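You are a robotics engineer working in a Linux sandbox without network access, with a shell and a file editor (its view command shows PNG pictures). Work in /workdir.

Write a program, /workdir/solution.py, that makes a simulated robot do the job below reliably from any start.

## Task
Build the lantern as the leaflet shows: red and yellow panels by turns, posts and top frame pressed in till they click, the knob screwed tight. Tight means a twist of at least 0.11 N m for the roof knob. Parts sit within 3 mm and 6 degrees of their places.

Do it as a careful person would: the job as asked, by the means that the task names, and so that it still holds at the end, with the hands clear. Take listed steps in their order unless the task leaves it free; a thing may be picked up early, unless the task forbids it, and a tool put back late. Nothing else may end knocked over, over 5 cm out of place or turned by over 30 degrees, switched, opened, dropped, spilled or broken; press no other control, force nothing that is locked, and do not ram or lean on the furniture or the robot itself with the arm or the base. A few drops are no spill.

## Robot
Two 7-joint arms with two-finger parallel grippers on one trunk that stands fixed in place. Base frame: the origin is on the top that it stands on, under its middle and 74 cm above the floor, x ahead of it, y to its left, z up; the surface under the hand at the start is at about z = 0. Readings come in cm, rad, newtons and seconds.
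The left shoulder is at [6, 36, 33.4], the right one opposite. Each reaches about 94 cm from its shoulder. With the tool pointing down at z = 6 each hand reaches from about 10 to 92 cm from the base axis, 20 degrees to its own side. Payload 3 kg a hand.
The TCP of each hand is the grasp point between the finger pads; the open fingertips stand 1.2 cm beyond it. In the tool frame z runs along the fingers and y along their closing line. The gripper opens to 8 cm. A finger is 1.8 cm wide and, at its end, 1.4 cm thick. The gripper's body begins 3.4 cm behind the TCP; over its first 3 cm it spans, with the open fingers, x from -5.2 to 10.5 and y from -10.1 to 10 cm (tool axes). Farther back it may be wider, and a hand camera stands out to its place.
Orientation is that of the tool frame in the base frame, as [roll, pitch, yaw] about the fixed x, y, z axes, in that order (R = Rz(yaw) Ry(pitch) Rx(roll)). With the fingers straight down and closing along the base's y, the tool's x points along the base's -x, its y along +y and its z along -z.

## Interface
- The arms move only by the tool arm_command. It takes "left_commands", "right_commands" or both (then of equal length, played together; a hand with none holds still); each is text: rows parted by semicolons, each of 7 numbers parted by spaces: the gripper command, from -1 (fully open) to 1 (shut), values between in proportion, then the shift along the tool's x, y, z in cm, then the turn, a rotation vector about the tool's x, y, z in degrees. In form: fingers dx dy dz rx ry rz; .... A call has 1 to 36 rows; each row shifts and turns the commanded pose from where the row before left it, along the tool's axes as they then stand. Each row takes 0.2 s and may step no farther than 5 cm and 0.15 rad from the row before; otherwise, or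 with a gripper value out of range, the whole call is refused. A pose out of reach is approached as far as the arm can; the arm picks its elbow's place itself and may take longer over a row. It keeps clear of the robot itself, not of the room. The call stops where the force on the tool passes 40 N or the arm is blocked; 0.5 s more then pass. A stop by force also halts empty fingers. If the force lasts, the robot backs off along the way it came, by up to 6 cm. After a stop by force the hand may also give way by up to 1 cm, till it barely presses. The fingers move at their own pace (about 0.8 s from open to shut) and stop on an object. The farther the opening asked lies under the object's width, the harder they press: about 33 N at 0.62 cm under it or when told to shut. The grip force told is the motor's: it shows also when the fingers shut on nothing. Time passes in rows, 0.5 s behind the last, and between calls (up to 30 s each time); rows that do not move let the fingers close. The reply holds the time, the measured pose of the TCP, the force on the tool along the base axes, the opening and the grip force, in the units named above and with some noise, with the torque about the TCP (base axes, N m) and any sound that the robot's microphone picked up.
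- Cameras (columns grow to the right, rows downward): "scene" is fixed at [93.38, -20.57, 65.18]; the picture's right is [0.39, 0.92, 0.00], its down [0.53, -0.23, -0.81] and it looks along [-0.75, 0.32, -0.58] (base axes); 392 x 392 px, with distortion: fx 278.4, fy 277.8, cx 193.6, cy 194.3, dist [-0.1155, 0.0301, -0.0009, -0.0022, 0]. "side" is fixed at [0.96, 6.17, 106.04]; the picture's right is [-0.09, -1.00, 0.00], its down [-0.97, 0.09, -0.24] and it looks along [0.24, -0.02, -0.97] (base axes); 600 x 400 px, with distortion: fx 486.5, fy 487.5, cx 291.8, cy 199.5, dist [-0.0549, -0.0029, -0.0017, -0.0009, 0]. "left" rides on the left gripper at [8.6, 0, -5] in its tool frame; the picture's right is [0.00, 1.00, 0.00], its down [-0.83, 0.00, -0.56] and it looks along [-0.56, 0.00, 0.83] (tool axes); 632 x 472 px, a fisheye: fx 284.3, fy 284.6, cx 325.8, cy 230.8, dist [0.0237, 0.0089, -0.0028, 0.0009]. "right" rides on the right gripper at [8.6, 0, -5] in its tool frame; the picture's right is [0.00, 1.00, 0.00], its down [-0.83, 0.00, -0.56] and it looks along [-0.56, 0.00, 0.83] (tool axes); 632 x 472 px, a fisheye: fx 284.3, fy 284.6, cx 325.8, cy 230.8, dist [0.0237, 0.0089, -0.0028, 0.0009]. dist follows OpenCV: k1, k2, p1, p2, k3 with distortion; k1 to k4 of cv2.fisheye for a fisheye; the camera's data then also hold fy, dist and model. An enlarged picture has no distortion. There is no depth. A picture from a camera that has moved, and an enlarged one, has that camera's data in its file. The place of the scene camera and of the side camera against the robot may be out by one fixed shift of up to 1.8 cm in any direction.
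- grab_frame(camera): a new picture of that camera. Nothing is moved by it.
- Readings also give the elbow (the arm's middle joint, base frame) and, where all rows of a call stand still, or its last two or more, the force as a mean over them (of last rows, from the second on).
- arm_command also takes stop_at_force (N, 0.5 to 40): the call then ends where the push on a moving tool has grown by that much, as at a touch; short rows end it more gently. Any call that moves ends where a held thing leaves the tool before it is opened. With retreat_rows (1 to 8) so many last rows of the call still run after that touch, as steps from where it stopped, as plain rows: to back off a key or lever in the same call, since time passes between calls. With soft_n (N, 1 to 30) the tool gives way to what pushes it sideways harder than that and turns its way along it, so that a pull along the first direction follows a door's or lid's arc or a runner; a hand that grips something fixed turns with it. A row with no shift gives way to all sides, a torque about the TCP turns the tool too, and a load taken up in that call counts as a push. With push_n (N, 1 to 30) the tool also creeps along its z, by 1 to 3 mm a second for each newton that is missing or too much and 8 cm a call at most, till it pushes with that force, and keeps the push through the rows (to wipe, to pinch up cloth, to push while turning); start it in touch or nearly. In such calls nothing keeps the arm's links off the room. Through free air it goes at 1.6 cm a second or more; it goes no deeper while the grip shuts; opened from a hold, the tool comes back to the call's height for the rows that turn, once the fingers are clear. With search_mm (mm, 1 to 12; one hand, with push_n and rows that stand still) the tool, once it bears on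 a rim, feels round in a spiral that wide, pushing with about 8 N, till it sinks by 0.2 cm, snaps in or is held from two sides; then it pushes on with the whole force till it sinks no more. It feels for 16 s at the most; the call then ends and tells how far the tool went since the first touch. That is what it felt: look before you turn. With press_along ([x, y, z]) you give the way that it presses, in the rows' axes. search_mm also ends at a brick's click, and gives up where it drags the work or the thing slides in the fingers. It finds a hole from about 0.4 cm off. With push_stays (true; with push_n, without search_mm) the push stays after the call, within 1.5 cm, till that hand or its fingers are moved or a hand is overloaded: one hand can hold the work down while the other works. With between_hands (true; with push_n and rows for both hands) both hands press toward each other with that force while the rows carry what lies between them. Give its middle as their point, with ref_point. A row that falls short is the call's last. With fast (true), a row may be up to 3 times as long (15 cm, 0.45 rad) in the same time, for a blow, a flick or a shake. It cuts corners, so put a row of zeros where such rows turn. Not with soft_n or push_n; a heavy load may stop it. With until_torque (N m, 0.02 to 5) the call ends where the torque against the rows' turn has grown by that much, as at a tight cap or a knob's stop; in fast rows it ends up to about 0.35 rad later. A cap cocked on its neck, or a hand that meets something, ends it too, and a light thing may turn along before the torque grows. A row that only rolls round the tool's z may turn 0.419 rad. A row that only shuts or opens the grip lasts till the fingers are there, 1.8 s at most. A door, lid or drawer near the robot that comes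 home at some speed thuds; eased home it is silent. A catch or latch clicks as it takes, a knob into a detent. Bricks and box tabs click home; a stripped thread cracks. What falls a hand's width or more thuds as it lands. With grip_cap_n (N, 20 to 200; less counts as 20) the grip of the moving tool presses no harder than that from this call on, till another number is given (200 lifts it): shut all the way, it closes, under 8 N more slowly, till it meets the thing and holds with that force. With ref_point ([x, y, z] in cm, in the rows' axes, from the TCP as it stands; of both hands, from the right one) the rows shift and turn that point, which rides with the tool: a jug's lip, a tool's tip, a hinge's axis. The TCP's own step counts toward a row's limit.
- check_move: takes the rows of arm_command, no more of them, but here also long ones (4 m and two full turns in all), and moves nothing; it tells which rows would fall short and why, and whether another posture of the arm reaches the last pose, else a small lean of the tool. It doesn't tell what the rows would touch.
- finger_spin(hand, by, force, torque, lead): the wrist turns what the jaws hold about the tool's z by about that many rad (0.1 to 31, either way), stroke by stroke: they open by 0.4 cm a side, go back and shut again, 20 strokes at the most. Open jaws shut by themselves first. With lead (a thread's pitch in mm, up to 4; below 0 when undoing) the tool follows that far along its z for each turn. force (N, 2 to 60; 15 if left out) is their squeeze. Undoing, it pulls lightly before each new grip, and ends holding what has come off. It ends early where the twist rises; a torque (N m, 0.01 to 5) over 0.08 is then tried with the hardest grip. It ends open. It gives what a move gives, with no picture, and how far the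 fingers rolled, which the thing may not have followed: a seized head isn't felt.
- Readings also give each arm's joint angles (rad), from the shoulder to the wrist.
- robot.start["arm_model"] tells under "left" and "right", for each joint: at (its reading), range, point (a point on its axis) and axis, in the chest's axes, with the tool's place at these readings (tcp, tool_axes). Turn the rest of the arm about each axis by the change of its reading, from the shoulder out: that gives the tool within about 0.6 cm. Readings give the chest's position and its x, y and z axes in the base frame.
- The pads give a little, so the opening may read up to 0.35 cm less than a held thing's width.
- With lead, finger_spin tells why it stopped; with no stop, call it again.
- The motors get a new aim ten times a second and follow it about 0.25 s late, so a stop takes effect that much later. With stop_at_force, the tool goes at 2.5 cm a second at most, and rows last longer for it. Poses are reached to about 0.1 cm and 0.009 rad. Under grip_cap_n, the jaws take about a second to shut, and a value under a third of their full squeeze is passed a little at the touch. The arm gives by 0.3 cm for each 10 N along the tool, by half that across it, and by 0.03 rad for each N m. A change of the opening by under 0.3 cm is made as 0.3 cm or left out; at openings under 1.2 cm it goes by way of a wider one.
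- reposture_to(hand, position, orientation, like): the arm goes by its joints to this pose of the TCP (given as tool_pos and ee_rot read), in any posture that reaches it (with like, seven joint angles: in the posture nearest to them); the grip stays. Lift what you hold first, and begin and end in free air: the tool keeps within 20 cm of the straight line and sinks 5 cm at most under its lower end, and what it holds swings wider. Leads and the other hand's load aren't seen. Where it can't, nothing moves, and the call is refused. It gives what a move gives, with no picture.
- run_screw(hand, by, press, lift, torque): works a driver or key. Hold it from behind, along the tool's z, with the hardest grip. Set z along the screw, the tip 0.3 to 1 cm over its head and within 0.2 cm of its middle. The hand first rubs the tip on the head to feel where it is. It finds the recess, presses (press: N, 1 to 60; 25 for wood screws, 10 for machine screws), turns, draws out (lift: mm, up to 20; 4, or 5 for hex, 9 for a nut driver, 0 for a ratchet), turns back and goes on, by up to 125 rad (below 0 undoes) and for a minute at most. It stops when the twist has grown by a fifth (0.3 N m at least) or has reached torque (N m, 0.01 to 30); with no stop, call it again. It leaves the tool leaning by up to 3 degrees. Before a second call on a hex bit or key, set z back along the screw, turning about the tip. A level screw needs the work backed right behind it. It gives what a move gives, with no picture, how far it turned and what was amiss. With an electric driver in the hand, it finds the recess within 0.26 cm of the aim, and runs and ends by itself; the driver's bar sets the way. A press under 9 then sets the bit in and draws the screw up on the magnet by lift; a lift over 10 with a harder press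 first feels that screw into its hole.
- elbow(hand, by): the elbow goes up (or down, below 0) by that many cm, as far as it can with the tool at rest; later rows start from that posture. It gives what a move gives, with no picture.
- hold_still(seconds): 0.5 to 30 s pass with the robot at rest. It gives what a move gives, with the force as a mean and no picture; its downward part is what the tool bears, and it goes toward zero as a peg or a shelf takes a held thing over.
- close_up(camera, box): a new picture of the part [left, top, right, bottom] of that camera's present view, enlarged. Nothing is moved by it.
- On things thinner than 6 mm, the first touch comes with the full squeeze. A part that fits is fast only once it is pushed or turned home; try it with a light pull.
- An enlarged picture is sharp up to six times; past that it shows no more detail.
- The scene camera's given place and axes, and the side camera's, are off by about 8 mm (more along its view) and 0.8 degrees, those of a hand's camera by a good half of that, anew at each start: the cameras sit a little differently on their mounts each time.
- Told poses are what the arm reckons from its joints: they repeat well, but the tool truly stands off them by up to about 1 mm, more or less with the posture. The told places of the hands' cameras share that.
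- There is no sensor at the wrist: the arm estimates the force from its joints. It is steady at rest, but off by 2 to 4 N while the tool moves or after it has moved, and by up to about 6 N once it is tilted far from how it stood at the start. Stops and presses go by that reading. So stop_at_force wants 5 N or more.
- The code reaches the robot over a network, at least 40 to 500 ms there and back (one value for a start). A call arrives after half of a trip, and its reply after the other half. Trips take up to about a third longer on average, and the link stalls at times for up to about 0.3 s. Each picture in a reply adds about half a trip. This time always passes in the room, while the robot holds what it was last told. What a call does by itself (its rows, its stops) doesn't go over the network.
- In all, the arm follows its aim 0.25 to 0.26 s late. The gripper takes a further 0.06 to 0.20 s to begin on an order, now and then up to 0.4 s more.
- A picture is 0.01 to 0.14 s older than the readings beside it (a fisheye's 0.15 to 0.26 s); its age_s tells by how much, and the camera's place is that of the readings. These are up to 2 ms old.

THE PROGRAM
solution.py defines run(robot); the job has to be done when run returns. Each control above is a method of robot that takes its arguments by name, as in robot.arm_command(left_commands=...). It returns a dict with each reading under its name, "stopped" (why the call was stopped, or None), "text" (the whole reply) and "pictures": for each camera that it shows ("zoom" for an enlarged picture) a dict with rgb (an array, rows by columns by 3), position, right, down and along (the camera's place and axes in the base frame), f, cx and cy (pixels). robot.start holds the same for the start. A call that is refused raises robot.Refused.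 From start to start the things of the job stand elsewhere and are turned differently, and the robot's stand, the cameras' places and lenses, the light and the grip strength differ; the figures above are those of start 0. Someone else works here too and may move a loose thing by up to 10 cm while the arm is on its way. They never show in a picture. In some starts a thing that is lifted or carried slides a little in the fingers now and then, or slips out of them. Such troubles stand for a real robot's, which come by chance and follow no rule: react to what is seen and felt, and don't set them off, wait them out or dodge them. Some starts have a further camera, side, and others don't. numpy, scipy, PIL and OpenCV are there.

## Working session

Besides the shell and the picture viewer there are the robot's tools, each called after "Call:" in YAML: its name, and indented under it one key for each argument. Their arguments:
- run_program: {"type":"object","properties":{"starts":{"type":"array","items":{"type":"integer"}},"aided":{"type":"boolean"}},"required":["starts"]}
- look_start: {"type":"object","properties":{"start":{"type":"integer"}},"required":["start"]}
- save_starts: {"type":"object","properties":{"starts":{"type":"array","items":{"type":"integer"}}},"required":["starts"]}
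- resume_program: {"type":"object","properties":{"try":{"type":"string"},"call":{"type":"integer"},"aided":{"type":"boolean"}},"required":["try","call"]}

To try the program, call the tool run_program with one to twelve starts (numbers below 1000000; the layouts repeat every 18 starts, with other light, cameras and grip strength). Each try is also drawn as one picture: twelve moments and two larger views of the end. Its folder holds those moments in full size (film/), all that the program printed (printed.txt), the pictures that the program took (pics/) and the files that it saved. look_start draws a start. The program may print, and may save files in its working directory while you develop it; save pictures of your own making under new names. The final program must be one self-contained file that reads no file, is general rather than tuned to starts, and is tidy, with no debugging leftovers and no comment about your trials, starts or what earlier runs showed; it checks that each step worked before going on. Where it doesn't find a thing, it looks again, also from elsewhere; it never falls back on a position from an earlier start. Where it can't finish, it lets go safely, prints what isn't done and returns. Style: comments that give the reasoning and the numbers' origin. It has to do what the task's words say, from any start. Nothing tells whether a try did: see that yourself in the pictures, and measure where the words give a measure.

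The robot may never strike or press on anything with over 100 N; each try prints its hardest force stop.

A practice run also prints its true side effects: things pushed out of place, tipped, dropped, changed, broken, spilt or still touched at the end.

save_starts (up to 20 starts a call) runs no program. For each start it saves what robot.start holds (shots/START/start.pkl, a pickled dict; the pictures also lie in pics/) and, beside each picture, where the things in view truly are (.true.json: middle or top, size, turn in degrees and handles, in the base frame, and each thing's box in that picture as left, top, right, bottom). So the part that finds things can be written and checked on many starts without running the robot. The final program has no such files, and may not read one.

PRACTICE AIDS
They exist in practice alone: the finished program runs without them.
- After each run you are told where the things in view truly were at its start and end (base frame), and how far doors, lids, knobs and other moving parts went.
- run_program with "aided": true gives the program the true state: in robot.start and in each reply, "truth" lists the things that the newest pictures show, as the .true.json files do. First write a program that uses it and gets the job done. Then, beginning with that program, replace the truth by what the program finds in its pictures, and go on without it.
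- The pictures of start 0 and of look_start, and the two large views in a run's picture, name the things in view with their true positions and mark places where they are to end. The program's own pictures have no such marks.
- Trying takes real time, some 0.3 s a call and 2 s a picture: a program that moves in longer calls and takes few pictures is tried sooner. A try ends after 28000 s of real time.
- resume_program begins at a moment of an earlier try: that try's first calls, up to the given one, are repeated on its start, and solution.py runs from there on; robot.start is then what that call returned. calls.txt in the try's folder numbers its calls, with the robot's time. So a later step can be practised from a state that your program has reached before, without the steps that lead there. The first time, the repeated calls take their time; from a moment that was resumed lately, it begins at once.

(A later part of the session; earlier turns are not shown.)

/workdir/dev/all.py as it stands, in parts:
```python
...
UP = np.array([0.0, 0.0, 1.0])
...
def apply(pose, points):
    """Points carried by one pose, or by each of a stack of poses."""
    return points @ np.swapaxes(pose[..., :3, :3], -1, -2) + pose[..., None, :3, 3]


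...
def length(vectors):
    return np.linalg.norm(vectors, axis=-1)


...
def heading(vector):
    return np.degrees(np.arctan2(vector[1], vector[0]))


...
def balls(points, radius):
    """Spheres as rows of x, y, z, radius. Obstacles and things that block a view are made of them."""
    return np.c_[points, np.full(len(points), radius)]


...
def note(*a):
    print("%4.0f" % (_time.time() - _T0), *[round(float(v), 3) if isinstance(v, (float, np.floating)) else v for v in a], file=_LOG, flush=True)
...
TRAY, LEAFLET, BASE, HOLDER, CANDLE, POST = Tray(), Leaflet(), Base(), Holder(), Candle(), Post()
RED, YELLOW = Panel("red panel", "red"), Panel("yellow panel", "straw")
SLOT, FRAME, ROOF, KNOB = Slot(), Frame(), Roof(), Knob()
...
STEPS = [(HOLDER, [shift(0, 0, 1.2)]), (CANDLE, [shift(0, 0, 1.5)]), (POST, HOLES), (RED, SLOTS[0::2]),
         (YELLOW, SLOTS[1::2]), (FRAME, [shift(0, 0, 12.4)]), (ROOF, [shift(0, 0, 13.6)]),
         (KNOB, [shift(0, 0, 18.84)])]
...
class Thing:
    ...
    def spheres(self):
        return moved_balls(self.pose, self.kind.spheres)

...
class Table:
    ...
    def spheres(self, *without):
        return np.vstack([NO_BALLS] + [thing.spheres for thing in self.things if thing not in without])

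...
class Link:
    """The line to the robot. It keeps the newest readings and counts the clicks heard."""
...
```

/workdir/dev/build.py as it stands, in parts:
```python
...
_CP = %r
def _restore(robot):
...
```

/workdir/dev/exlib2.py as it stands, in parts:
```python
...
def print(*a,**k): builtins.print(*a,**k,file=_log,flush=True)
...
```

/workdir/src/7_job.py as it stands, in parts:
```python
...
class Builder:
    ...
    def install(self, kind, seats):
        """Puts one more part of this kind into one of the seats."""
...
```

```bash
cd /workdir && for r in 015 016 017 018 019 029; do echo "== $r"; grep -n "finger_spin" -B3 -A6 runs/${r}_start16/solution.py | tail -28 | cut -c1-210; tail -25 runs/${r}_start16/printed.txt | cut -c1-220; done 2>&1 | tail -210
```

```text
== 015
77-    x.view('left',[*B,19],22,-90,-55); x.snap('left','s0',[*B,19],50)
78-    x.go(h,[*B,19],R,stop_at_force=6); x.rest(h); x.snap('left','s1',[*B,19],50)
79-    for i in range(4):
80:        S=robot.finger_spin(hand=h,by=12,force=20,torque=.16,lead=1.0); x.S=S
81-        print('spin',S[h+'_tool_pos'],S[h+'_ee_rot'],S[h+'_contact_force'],S[h+'_wrist_torque'],S[h+'_gripper_width'],S['stopped'],S['clock'],x.extra(S),[k for k in S if 'left' not in k and 'right' not in k]
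82-        x.snap('left','t%d'%i,[*B,19],50)
== 016
82-    x.view('left',[*B,19],22,-90,-55); x.snap('left','s0',[*B,19],50)
83-    x.go(h,[*B,19],R,stop_at_force=6); x.rest(h); x.snap('left','s1',[*B,19],50)
84-    for i in range(4):
85:        S=robot.finger_spin(hand=h,by=12,force=20,torque=.16,lead=1.0); x.S=S
86-        print('spin',S[h+'_tool_pos'],S[h+'_ee_rot'],S[h+'_contact_force'],S[h+'_wrist_torque'],S[h+'_gripper_width'],S['stopped'],S['clock'],x.extra(S),[k for k in S if 'left' not in k and 'right' not in k]
87-        x.snap('left','t%d'%i,[*B,19],50)
== 017
== 018
== 019
== 029
1822-        """Spins the knob down its thread and twists it tight; returns the way with its new seat."""
1823-        arm, start = way.arm, way.arm.pose
1824-        for _ in range(8):
1825:            reply = self.link.call("finger_spin", hand=arm.name, by=10, force=20, torque=0.16, lead=1)
1826-            note(" spin", arm.pose[:3, 3] - start[:3, 3], reply["stopped"], reply["fingers rolled"], arm.reading("wrist_torque"), arm.width, arm.reading("joint angles")[6])  #DEV
1827-            arm.fingers = 1 - (way.width + 1.2) / 4
1828-            arm.follow([raised(start, arm.pose[2, 3] - start[2, 3])])
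1829-            if reply["stopped"]:
1830-                break
1831-        else:
Trying again: the knob hasn't stayed in its place.
Stopped the knob can't be found
```

```bash
cd /workdir && grep -h " spin" runs/029_start16/log.txt | cut -c1-260; for r in 015 016 017 018 019; do grep -h "spin" runs/${r}_start16/printed.txt | cut -c1-420; grep -c . runs/${r}_start16/printed.txt; done; ls runs | sed -n 20,60p | tr '\n' ' '; for r in runs/03[01]_*; do echo $r; grep -h " spin\| stroke" $r/log.txt | cut -c1-200 | head -14; done
```

```text
 887  spin [-0.44 -0.16 -0.2 ] None 10.001 [-0.14  0.11 -0.12] 3.9 -0.044
 964  spin [-0.77 -0.09 -0.37] None 10.001 [-0.08 -0.12 -0.12] 3.9 0.106
1031  spin [-1.02 -0.08  0.09] None 10.001 [-0.23  0.08 -0.17] 3.89 0.176
1103  spin [-0.95 -0.14  0.58] None 10.001 [-0.18  0.2  -0.15] 3.87 0.033
1120  spin [-0.29  0.14  0.49] the twist at the wrist rose to the torque asked for 0.209 [ 0.08 -0.02 -0.23] 3.84 0.312
0
0
0
0
0
009_start31 009_start32 009_start33 009_start34 009_start35 010_start16 011_start16 012_start16 013_start16 014_start16 015_start16 016_start16 017_start16 018_start16 019_start16 020_start16 021_start16 022_start16 023_start16 024_start16 025_start16 026_start0 026_start16 027_start0 028_start0 029_start16 030_start16 031_start36 031_start45 031_start50 031_start52 032_start36 032_start45 032_start50 032_start52 032_start57 032_start60 032_start65 032_start71 033_start1 033_start2 runs/030_start16
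runs/031_start36
runs/031_start45
runs/031_start50
runs/031_start52
```

```bash
cd /workdir && for r in 109 117 118; do echo $r; grep "===== \(knob\|roof\|top\)" runs/039_start$r/log.txt; done; sed -n '/===== knob/,$p' runs/039_start109/log.txt | grep -v settle | cut -c1-200 | head -30; sed -n '/===== roof/,/===== knob/p' runs/039_start109/log.txt | grep -v settle | cut -c1-200
```

```text
109
 925 ===== top frame (43.75 23.01 0.60 T0.0 y30.5) 1102.4 call 700
 977 ===== roof (34.48 -23.17 0.60 T0.0 y8.8) 1164.5 call 742
1066 ===== knob (19.59 -19.96 1.28 t90.0 h-147 y33) 1253.8 call 794
1185 ===== knob (37.00 27.00 0.89 T20.0 y165.0) 1378.9 call 852
117
 905 ===== top frame (34.88 26.06 0.60 T0.0 y28.6) 1096.2 call 734
 959 ===== roof (31.42 -16.68 0.60 T0.0 y-9.8) 1160.9 call 777
1022 ===== knob (17.14 -19.21 1.88 t90.0 h119 y-61) 1228.5 call 823
1152 ===== knob (40.00 54.00 0.15 T10.0 y-119.8) 1350.6 call 895
118
 879 ===== top frame (33.52 24.46 0.60 T0.0 y11.0) 1081.1 call 676
 946 ===== roof (31.71 -17.05 0.60 T0.0 y-6.8) 1158.4 call 725
1008 ===== knob (5.42 -12.58 1.28 t90.0 h-86 y94) 1228.8 call 770
1184 ===== knob (40.00 54.00 0.29 T20.0 y179.1) 1392.1 call 856
1066 ===== knob (19.59 -19.96 1.28 t90.0 h-147 y33) 1253.8 call 794
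1067 twisted [ 0.063 -0.171  0.768  2.562  0.166  0.363  0.035]
1069 UNTWIST right (42.00 0.32 39.94 t0.1 h34 y46) [ 0.738 -0.15   0.047  2.065  0.009  1.229 -0.016]
1071 travel right (24.00 -13.60 12.01 t20.0 h60 y60) [-0.038  0.113 -0.045  0.003  0.002 -0.003] None via z40
1073 seek knob (20.56 -19.49 0.00 T0.0 y13.9) 0.714
1086 travel left (20.59 -18.86 13.75 t15.0 h90 y-90) [ 0.148 -0.052 -0.076  0.001 -0.    -0.001] None via z38
1088 seek knob (19.94 -19.93 1.28 t90.0 h-136 y44) 0.71
1089   fit#86 knob framed (19.86 -20.45 1.25 t90.0 h-131 y49) step [ 0.07 -0.04 -0.03] [ 0.  -0.  -2.3] share 0.93 n125 dbt [0.02 0.01 0.06]
1089 identify knob (19.86 -20.45 1.25 t90.0 h-131 y49) 0.926 0.934 #86
1120 twisted [ 0.026  0.311  1.101  2.152 -0.253  0.627 -0.307]
1124 UNTWIST left (41.97 -17.99 40.03 t0.3 h26 y-64) [ 0.949  0.286  0.037  1.515 -0.007  1.342 -0.131]
1125 WAY 16.0 left (20.88 -19.44 1.59 t20.0 h19 y-161) -> (36.83 27.05 2.37 t50.0 h-15 y-15) False 2.55
1128 travel left (22.03 -19.05 8.48 t20.0 h19 y-161) [-0.184 -0.123  0.059 -0.002  0.002  0.006] None via z40
1130   fit#87 knob  (19.73 -20.43 1.26 t90.0 h-131 y49) step [-0.08  0.11  0.01] [-0.  -0.   0.1] share 0.97 n56 dbt [0.05 0.04 0.04]
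1134 gripped knob 2.76 [ 0.039 -0.    -0.052]
1144 travel left (36.81 27.05 4.81 t50.0 h-15 y-15) [ 0.092 -0.02  -0.092 -0.003  0.003 -0.003] None via z26
1146   fit#88 knob framed (36.90 27.04 3.53 T20.0 y165.1) step [-0.    0.01 -0.04] [-0. -0. -0.] share 0.17 n7 dbt [0.09 0.04 0.06]
1162 travel right (27.20 11.26 27.93 t45.0 h-120 y-120) [ 0.123  0.086  0.146  0.001  0.001 -0.001] None via z38
1173   fit#89 knob framed (36.89 27.03 3.52 T20.1 y165.1) step [ 0.   -0.   -0.03] [-0.  -0.1 -0.1] share 0.26 n23 dbt [0.08 0.04 0.06]
1173   fit#90 knob framed (36.85 27.11 3.67 T17.8 y166.4) step [ 0.11 -0.01 -0.13] [-0.   2.6 -3.6] share 0.35 n29 dbt [0.13 0.03 0.08]
1173   fit#91 knob framed (36.95 27.24 3.38 T16.7 y166.9) step [ 0.9   0.03 -1.06] [-0.   4.  -4.8] share 0.41 n36 dbt [0.16 0.04 0.09]
1182    ! 849 arm_command ['stopped in row 1 (left hand): the force on the tool changed by as much as was asked; the commanded pose now li']
1182  touch -0.061 [0. 0.] [ 0.016 -0.028] [2.4 4.8 0.3]
1185 ===== knob (37.00 27.00 0.89 T20.0 y165.0) 1378.9 call 852
1188 travel left (39.83 21.35 12.91 t20.0 h-60 y-60) [ 0.002 -0.052 -0.083 -0.004  0.004 -0.002] None via z26
1190 seek knob (37.26 27.47 0.60 T0.0 y-7.7) 0.724
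1197 travel left (37.91 27.65 14.45 t15.0 h-0 y180) [-0.007  0.024 -0.005 -0.001 -0.003  0.005] None via z26
1199 seek knob (36.91 27.58 0.60 T0.0 y11.0) 0.748
1201   fit#92 knob framed (37.14 27.52 0.60 T0.2 y-2.8) step [ 0.17 -0.02 -0.  ] [-0.2 -0.  -0. ] share 0.94 n83 dbt [0.02 0.02 0.07]
1201 identify knob (37.14 27.52 0.60 T0.2 y-2.8) 0.943 0.921 #92
 977 ===== roof (34.48 -23.17 0.60 T0.0 y8.8) 1164.5 call 742
 980 travel left (33.44 -21.51 26.29 t0.0 h120 y-60) [-0.142  0.091 -0.013 -0.001  0.001 -0.004] None via z26
 982 seek roof (33.88 -22.39 0.60 T0.0 y-0.2) 0.873
 997 travel right (42.30 -22.29 24.92 t15.0 h-0 y180) [-0.026 -0.035 -0.006 -0.001  0.004  0.002] None via z38
1000 seek roof (33.74 -22.39 0.60 T0.0 y1.8) 0.929
1001   fit#78 roof framed (34.31 -22.98 0.57 T0.0 y2.2) step [ 0.55 -0.63 -0.03] [ 0.  -0.   0.1] share 0.95 n272 dbt [0.02 0.02 0.04]
1001 identify roof (34.31 -22.98 0.57 T0.0 y2.2) 0.951 0.818 #78
1004 WAY 1.5 right (34.31 -22.98 5.17 t20.0 h32 y-148) -> (41.20 0.30 18.21 t20.1 h-142 y38) True 3.0
1006 travel right (35.33 -22.34 12.06 t20.0 h32 y-148) [ 0.044  0.075 -0.06   0.002 -0.005 -0.005] None via z26
1008   fit#79 roof  (34.23 -22.95 0.55 T0.1 y2.2) step [-0.07  0.03 -0.02] [-0.1  0.   0. ] share 0.93 n129 dbt [0.02 0.02 0.02]
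1013 gripped roof 2.97 [-0.046 -0.    -0.056]
1022 travel right (50.43 -11.52 27.64 t20.1 h-142 y38) [ 0.071  0.065  0.081 -0.001  0.007  0.001] None via z28
1025   fit#80 roof framed (50.45 -11.58 22.86 T0.7 y-171.7) step [ 0.04 -0.02  0.15] [ 0.1 -0.2 -0.3] share 0.63 n85 dbt [0.03 0.02 0.02]
1035 travel left (50.34 1.35 53.94 t15.0 h90 y-90) [ 0.136  0.041  0.104 -0.002  0.002 -0.001] None via z54
1044   fit#81 roof framed (50.46 -11.58 22.86 T0.7 y-171.8) step [ 0.04 -0.03  0.15] [ 0.  -0.2 -0.2] share 0.71 n179 dbt [0.02 0.02 0.02]
1044   fit#82 roof framed (50.50 -11.59 22.84 T0.8 y-171.4) step [ 0.03 -0.05  0.18] [ 0.  -0.3 -0.6] share 0.73 n182 dbt [0.02 0.02 0.02]
1044   fit#83 roof framed (50.50 -11.59 22.84 T0.9 y-171.3) step [-0.48 -0.05 -1.23] [ 0.  -0.3 -0.7] share 0.72 n180 dbt [0.03 0.02 0.02]
1046   fit#84 lantern  (41.24 0.35 -0.01 T0.1 y38.4) step [ 0.04  0.02 -0.02] [-0.  -0.   0.3] share 0.79 n79 dbt [0.05 0.08 0.05]
1061    ! 789 arm_command ['stopped in row 1 (right hand): the force on the tool changed by as much as was asked; the commanded pose now l']
1061  touch 0.023 [0. 0.] [0.039 0.035] [-2.1 -2.7  2.5]
1066   fit#85 roof  (41.33 0.37 13.57 T0.2 y-171.6) step [-0.11 -0.01 -0.02] [-0.2  0.   0. ] share 0.90 n122 dbt [0.01 0.01 0.03]
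1066 ===== knob (19.59 -19.96 1.28 t90.0 h-147 y33) 1253.8 call 794
```

```bash
cd /workdir && cat > /tmp/p1.py <<'E'

def run(robot):
    print({k: v for k, v in robot.start.items() if k.startswith(("left_tool", "right_tool", "clock"))}, _CP["readings"]["left_tool_pos"], _CP["readings"]["clock"])
    for cam in ("scene", "left"):
        r = robot.grab_frame(camera=cam)
        for o in r["truth"]: print(cam, o["name"], o["centre"], o["tilt"], o["yaw"])
E
python3 dev/build.py resume 039_start117 895 /tmp/p1.py
```

```text
2571 lines
```

Call:
resume_program:
  try: "039_start117"
  call: 895
  aided: true

```text
start 117: the program ran to its end; ended at 1351 s after 2 calls; force stops 0; side effects: none; picture: runs/040_start117/film.png
truly, at the start (base frame, cm): lantern base middle [27.5, 5.7, 1.2], turned -88.0 degrees; candle holder middle [9.4, 20.1, 1.4], turned -74.0 degrees; battery candle middle [12.9, -0.9, 3.5], turned -32.0 degrees; fish panel middle [19.4, 40.5, 6.1], turned -90.0 degrees; blossom panel middle [28.1, 40.5, 6.1], turned -90.0 degrees; fish panel middle [23.6, 40.5, 6.1], turned -90.0 degrees; blossom panel middle [32.3, 40.5, 6.1], turned -90.0 degrees; fish panel middle [36.5, 40.5, 6.1], turned -90.0 degrees; blossom panel middle [40.4, 40.5, 6.1], turned -90.0 degrees; lantern roof middle [31.5, -17.2, 2.9], turned -90.0 degrees; lantern post middle [17.5, -31.5, 6.7], turned -90.0 degrees; lantern post middle [21.7, -31.5, 6.7], turned -90.0 degrees; lantern post middle [25.9, -31.5, 6.7], turned -90.0 degrees; lantern post middle [30.1, -31.5, 6.7], turned -90.0 degrees; lantern post middle [34.3, -31.5, 6.7], turned -90.0 degrees; lantern post middle [38.5, -31.5, 6.7], turned -90.0 degrees
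truly, at the end (base frame, cm): lantern base middle [27.4, 5.7, 1.2], turned -88.0 degrees; candle holder middle [27.4, 5.7, 2.6], turned -151.0 degrees; battery candle middle [27.5, 5.8, 5.0], turned 149.0 degrees; fish panel middle [22.2, 5.5, 6.7], turned 92.0 degrees; blossom panel middle [24.8, 10.1, 6.7], turned -148.0 degrees; fish panel middle [29.9, 10.2, 6.7], turned -29.0 degrees; blossom panel middle [25.0, 1.1, 6.7], turned -29.0 degrees; fish panel middle [30.1, 1.2, 6.7], turned 31.0 degrees; blossom panel middle [32.7, 5.8, 6.7], turned -88.0 degrees; lantern roof middle [27.5, 5.6, 15.9], turned 97.0 degrees; lantern post middle [22.1, 8.5, 7.3], turned 151.0 degrees; lantern post middle [27.2, 11.7, 7.3], turned -132.0 degrees; lantern post middle [22.3, 2.5, 7.3], turned 167.0 degrees; lantern post middle [32.5, 8.8, 7.3], turned 78.0 degrees; lantern post middle [32.7, 2.8, 7.3], turned 167.0 degrees; lantern post middle [27.6, -0.3, 7.3], turned -57.0 degrees
{'clock': 1350.6, 'left_tool_pos': [40.46, 55.03, 9.01], 'right_tool_pos': [14.01, -75.97, 37.99]} [40.46, 55.06, 9.01] 1350.6
scene lantern base [27.4, 5.7, 1.2] 0 -88.0
scene battery candle [27.5, 5.8, 5.0] 0 149.0
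scene fish panel [22.2, 5.5, 6.7] 0 92.0
scene blossom panel [24.8, 10.1, 6.7] 0 -148.0
scene fish panel [29.9, 10.2, 6.7] 0 -29.0
scene blossom panel [25.0, 1.1, 6.7] 0 -29.0
scene fish panel [30.1, 1.2, 6.7] 0 31.0
scene blossom panel [32.7, 5.8, 6.7] 0 -88.0
scene lantern roof [27.5, 5.6, 15.9] 0 97.0
scene lantern post [27.2, 11.7, 7.3] 0 -132.0
scene lantern post [22.3, 2.5, 7.3] 0 167.0
scene lantern post [32.5, 8.8, 7.3] 0 78.0
scene lantern post [32.7, 2.8, 7.3] 0 167.0
scene lantern post [27.6, -0.3, 7.3] 0 -57.0
scene top frame [27.4, 5.7, 15.8] 0 -148.0
scene roof knob [40.2, 54.1, 1.9] 0 101.0
left lantern base [27.4, 5.7, 1.2] 0 -88.0
left candle holder [27.4, 5.7, 2.6] 0 -151.0
left battery candle [27.5, 5.8, 5.0] 0 149.0
left fish panel [22.2, 5.5, 6.7] 0 92.0
left blossom panel [24.8, 10.1, 6.7] 0 -148.0
left fish panel [29.9, 10.2, 6.7] 0 -29.0
left blossom panel [25.0, 1.1, 6.7] 0 -29.0
left fish panel [30.1, 1.2, 6.7] 0 31.0
left blossom panel [32.7, 5.8, 6.7] 0 -88.0
left lantern roof [27.5, 5.6, 15.9] 0 97.0
left lantern post [22.1, 8.5, 7.3] 0 151.0
left lantern post [27.2, 11.7, 7.3] 0 -132.0
left lantern post [22.3, 2.5, 7.3] 0 167.0
left lantern post [32.5, 8.8, 7.3] 0 78.0
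left lantern post [32.7, 2.8, 7.3] 0 167.0
left lantern post [27.6, -0.3, 7.3] 0 -57.0
```

```bash
cd /workdir && cat > dev/bench.txt <<'E'

_call = Link.call
_LAST = {}
def _state(reply):
    t = reply.get("truth") or []
    for o in t:
        if "base" in o["name"]: _LAST["base"] = o
        if o["name"] == "lantern roof": _LAST["roof"] = o
        if "knob" in o["name"]: _LAST["knob"] = o
    if "base" not in _LAST: return ""
    c = np.array(_LAST["base"]["centre"][:2])
    for o in t:
        if "panel" in o["name"]:
            d = np.array(o["centre"][:2]) - c
            _LAST[int(round((heading(np.r_[d, 0]) - _LAST["base"]["yaw"] - 30) / 60)) % 6] = "%+d" % (o["tilt"] * (1 if length(d) > 5.2 else -1)) if o["tilt"] else " 0"
    seen = {o["name"] for o in t}
    return "P[%s] n%d B%s y%d t%d R%s K%s" % (" ".join(_LAST.get(k, " ?") for k in range(6)), sum("panel" in o["name"] for o in t), _LAST["base"]["centre"][:2], _LAST["base"]["yaw"], _LAST["base"]["tilt"],
        _LAST["roof"]["centre"] if "lantern roof" in seen else "-", (_LAST["knob"]["centre"], _LAST["knob"]["tilt"]) if "roof knob" in seen else "-")
def _logged(self, control, **arguments):
    reply = _call(self, control, **arguments)
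    if control not in ("check_move", "grab_frame", "close_up") and _LAST.get("on"):
        h = _LAST["on"]
        note("      @", control[:4], "%.1f" % reply["clock"], reply[h + "_tool_pos"], "F", reply[h + "_contact_force"], "w%.2f" % reply[h + "_gripper_width"], _state(reply))
    return reply
Link.call = _logged
_lower = Builder.lower
def _lowering(self, thing, offsets):
    _LAST["on"] = self.held.arm.name
    return _lower(self, thing, offsets)
Builder.lower = _lowering
def run(robot):
    b = _restore(robot)
    for s in b.table.stands[POST]: pass
    b.table.racks = balls(np.vstack([*apply(np.array(b.table.stands[POST]), UP[None]), *apply(np.array(b.table.stands[RED]), SLOT.spheres[:, :3])]), 0.7)
    try: b.install(KNOB, dict(STEPS)[KNOB])
    except Unfinished as r: print("Stopped", r)
    print(_state(robot.grab_frame(camera="scene")))
E
cp dev/bench.txt /tmp/b1.py; python3 dev/build.py resume 039_start117 895 /tmp/b1.py
```

```text
2602 lines
```

Call:
resume_program:
  try: "039_start117"
  call: 895
  aided: true

```text
start 117: the program ran to its end; ended at 1615 s after 129 calls; force stops 0; side effects: none; picture: runs/041_start117/film.png
truly, at the start (base frame, cm): lantern base middle [27.5, 5.7, 1.2], turned -88.0 degrees; candle holder middle [9.4, 20.1, 1.4], turned -74.0 degrees; battery candle middle [12.9, -0.9, 3.5], turned -32.0 degrees; fish panel middle [19.4, 40.5, 6.1], turned -90.0 degrees; blossom panel middle [28.1, 40.5, 6.1], turned -90.0 degrees; fish panel middle [23.6, 40.5, 6.1], turned -90.0 degrees; blossom panel middle [32.3, 40.5, 6.1], turned -90.0 degrees; fish panel middle [36.5, 40.5, 6.1], turned -90.0 degrees; blossom panel middle [40.4, 40.5, 6.1], turned -90.0 degrees; lantern roof middle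 [31.5, -17.2, 2.9], turned -90.0 degrees; lantern post middle [17.5, -31.5, 6.7], turned -90.0 degrees; lantern post middle [21.7, -31.5, 6.7], turned -90.0 degrees; lantern post middle [25.9, -31.5, 6.7], turned -90.0 degrees; lantern post middle [30.1, -31.5, 6.7], turned -90.0 degrees; lantern post middle [34.3, -31.5, 6.7], turned -90.0 degrees; lantern post middle [38.5, -31.5, 6.7], turned -90.0 degrees
truly, at the end (base frame, cm): lantern base middle [27.5, 5.5, 1.2], turned -93.0 degrees; blossom panel middle [25.4, 9.8, 6.7], turned -153.0 degrees; fish panel middle [30.3, 9.8, 6.7], turned -33.0 degrees; blossom panel middle [24.9, 1.4, 6.7], turned -33.0 degrees; fish panel middle [29.8, 0.8, 6.7], turned 27.0 degrees; blossom panel middle [32.3, 5.2, 6.7], turned -93.0 degrees; lantern roof middle [27.4, 5.5, 15.9], turned 93.0 degrees; lantern post middle [27.8, 11.4, 7.3], turned -137.0 degrees; lantern post middle [22.1, 2.7, 7.3], turned 163.0 degrees; lantern post middle [32.8, 8.2, 7.3], turned 73.0 degrees; lantern post middle [32.5, 2.2, 7.3], turned 163.0 degrees; lantern post middle [27.2, -0.5, 7.3], turned -61.0 degrees; top frame middle [27.5, 5.5, 15.8], turned -153.0 degrees; roof knob middle [27.5, 5.5, 20.1], turned 113.0 degrees; lantern leaflet middle [54.8, 6.2, 13.3], turned -88.0 degrees; panel tray middle [30.0, 30.8, 1.1], turned -90.0 degrees
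P[ 0 -5  0 -5  ? -5] n6 B[27.5, 5.5] y-93 t0 R[27.4, 5.5, 15.9] K([27.5, 5.5, 20.1], 0)
```

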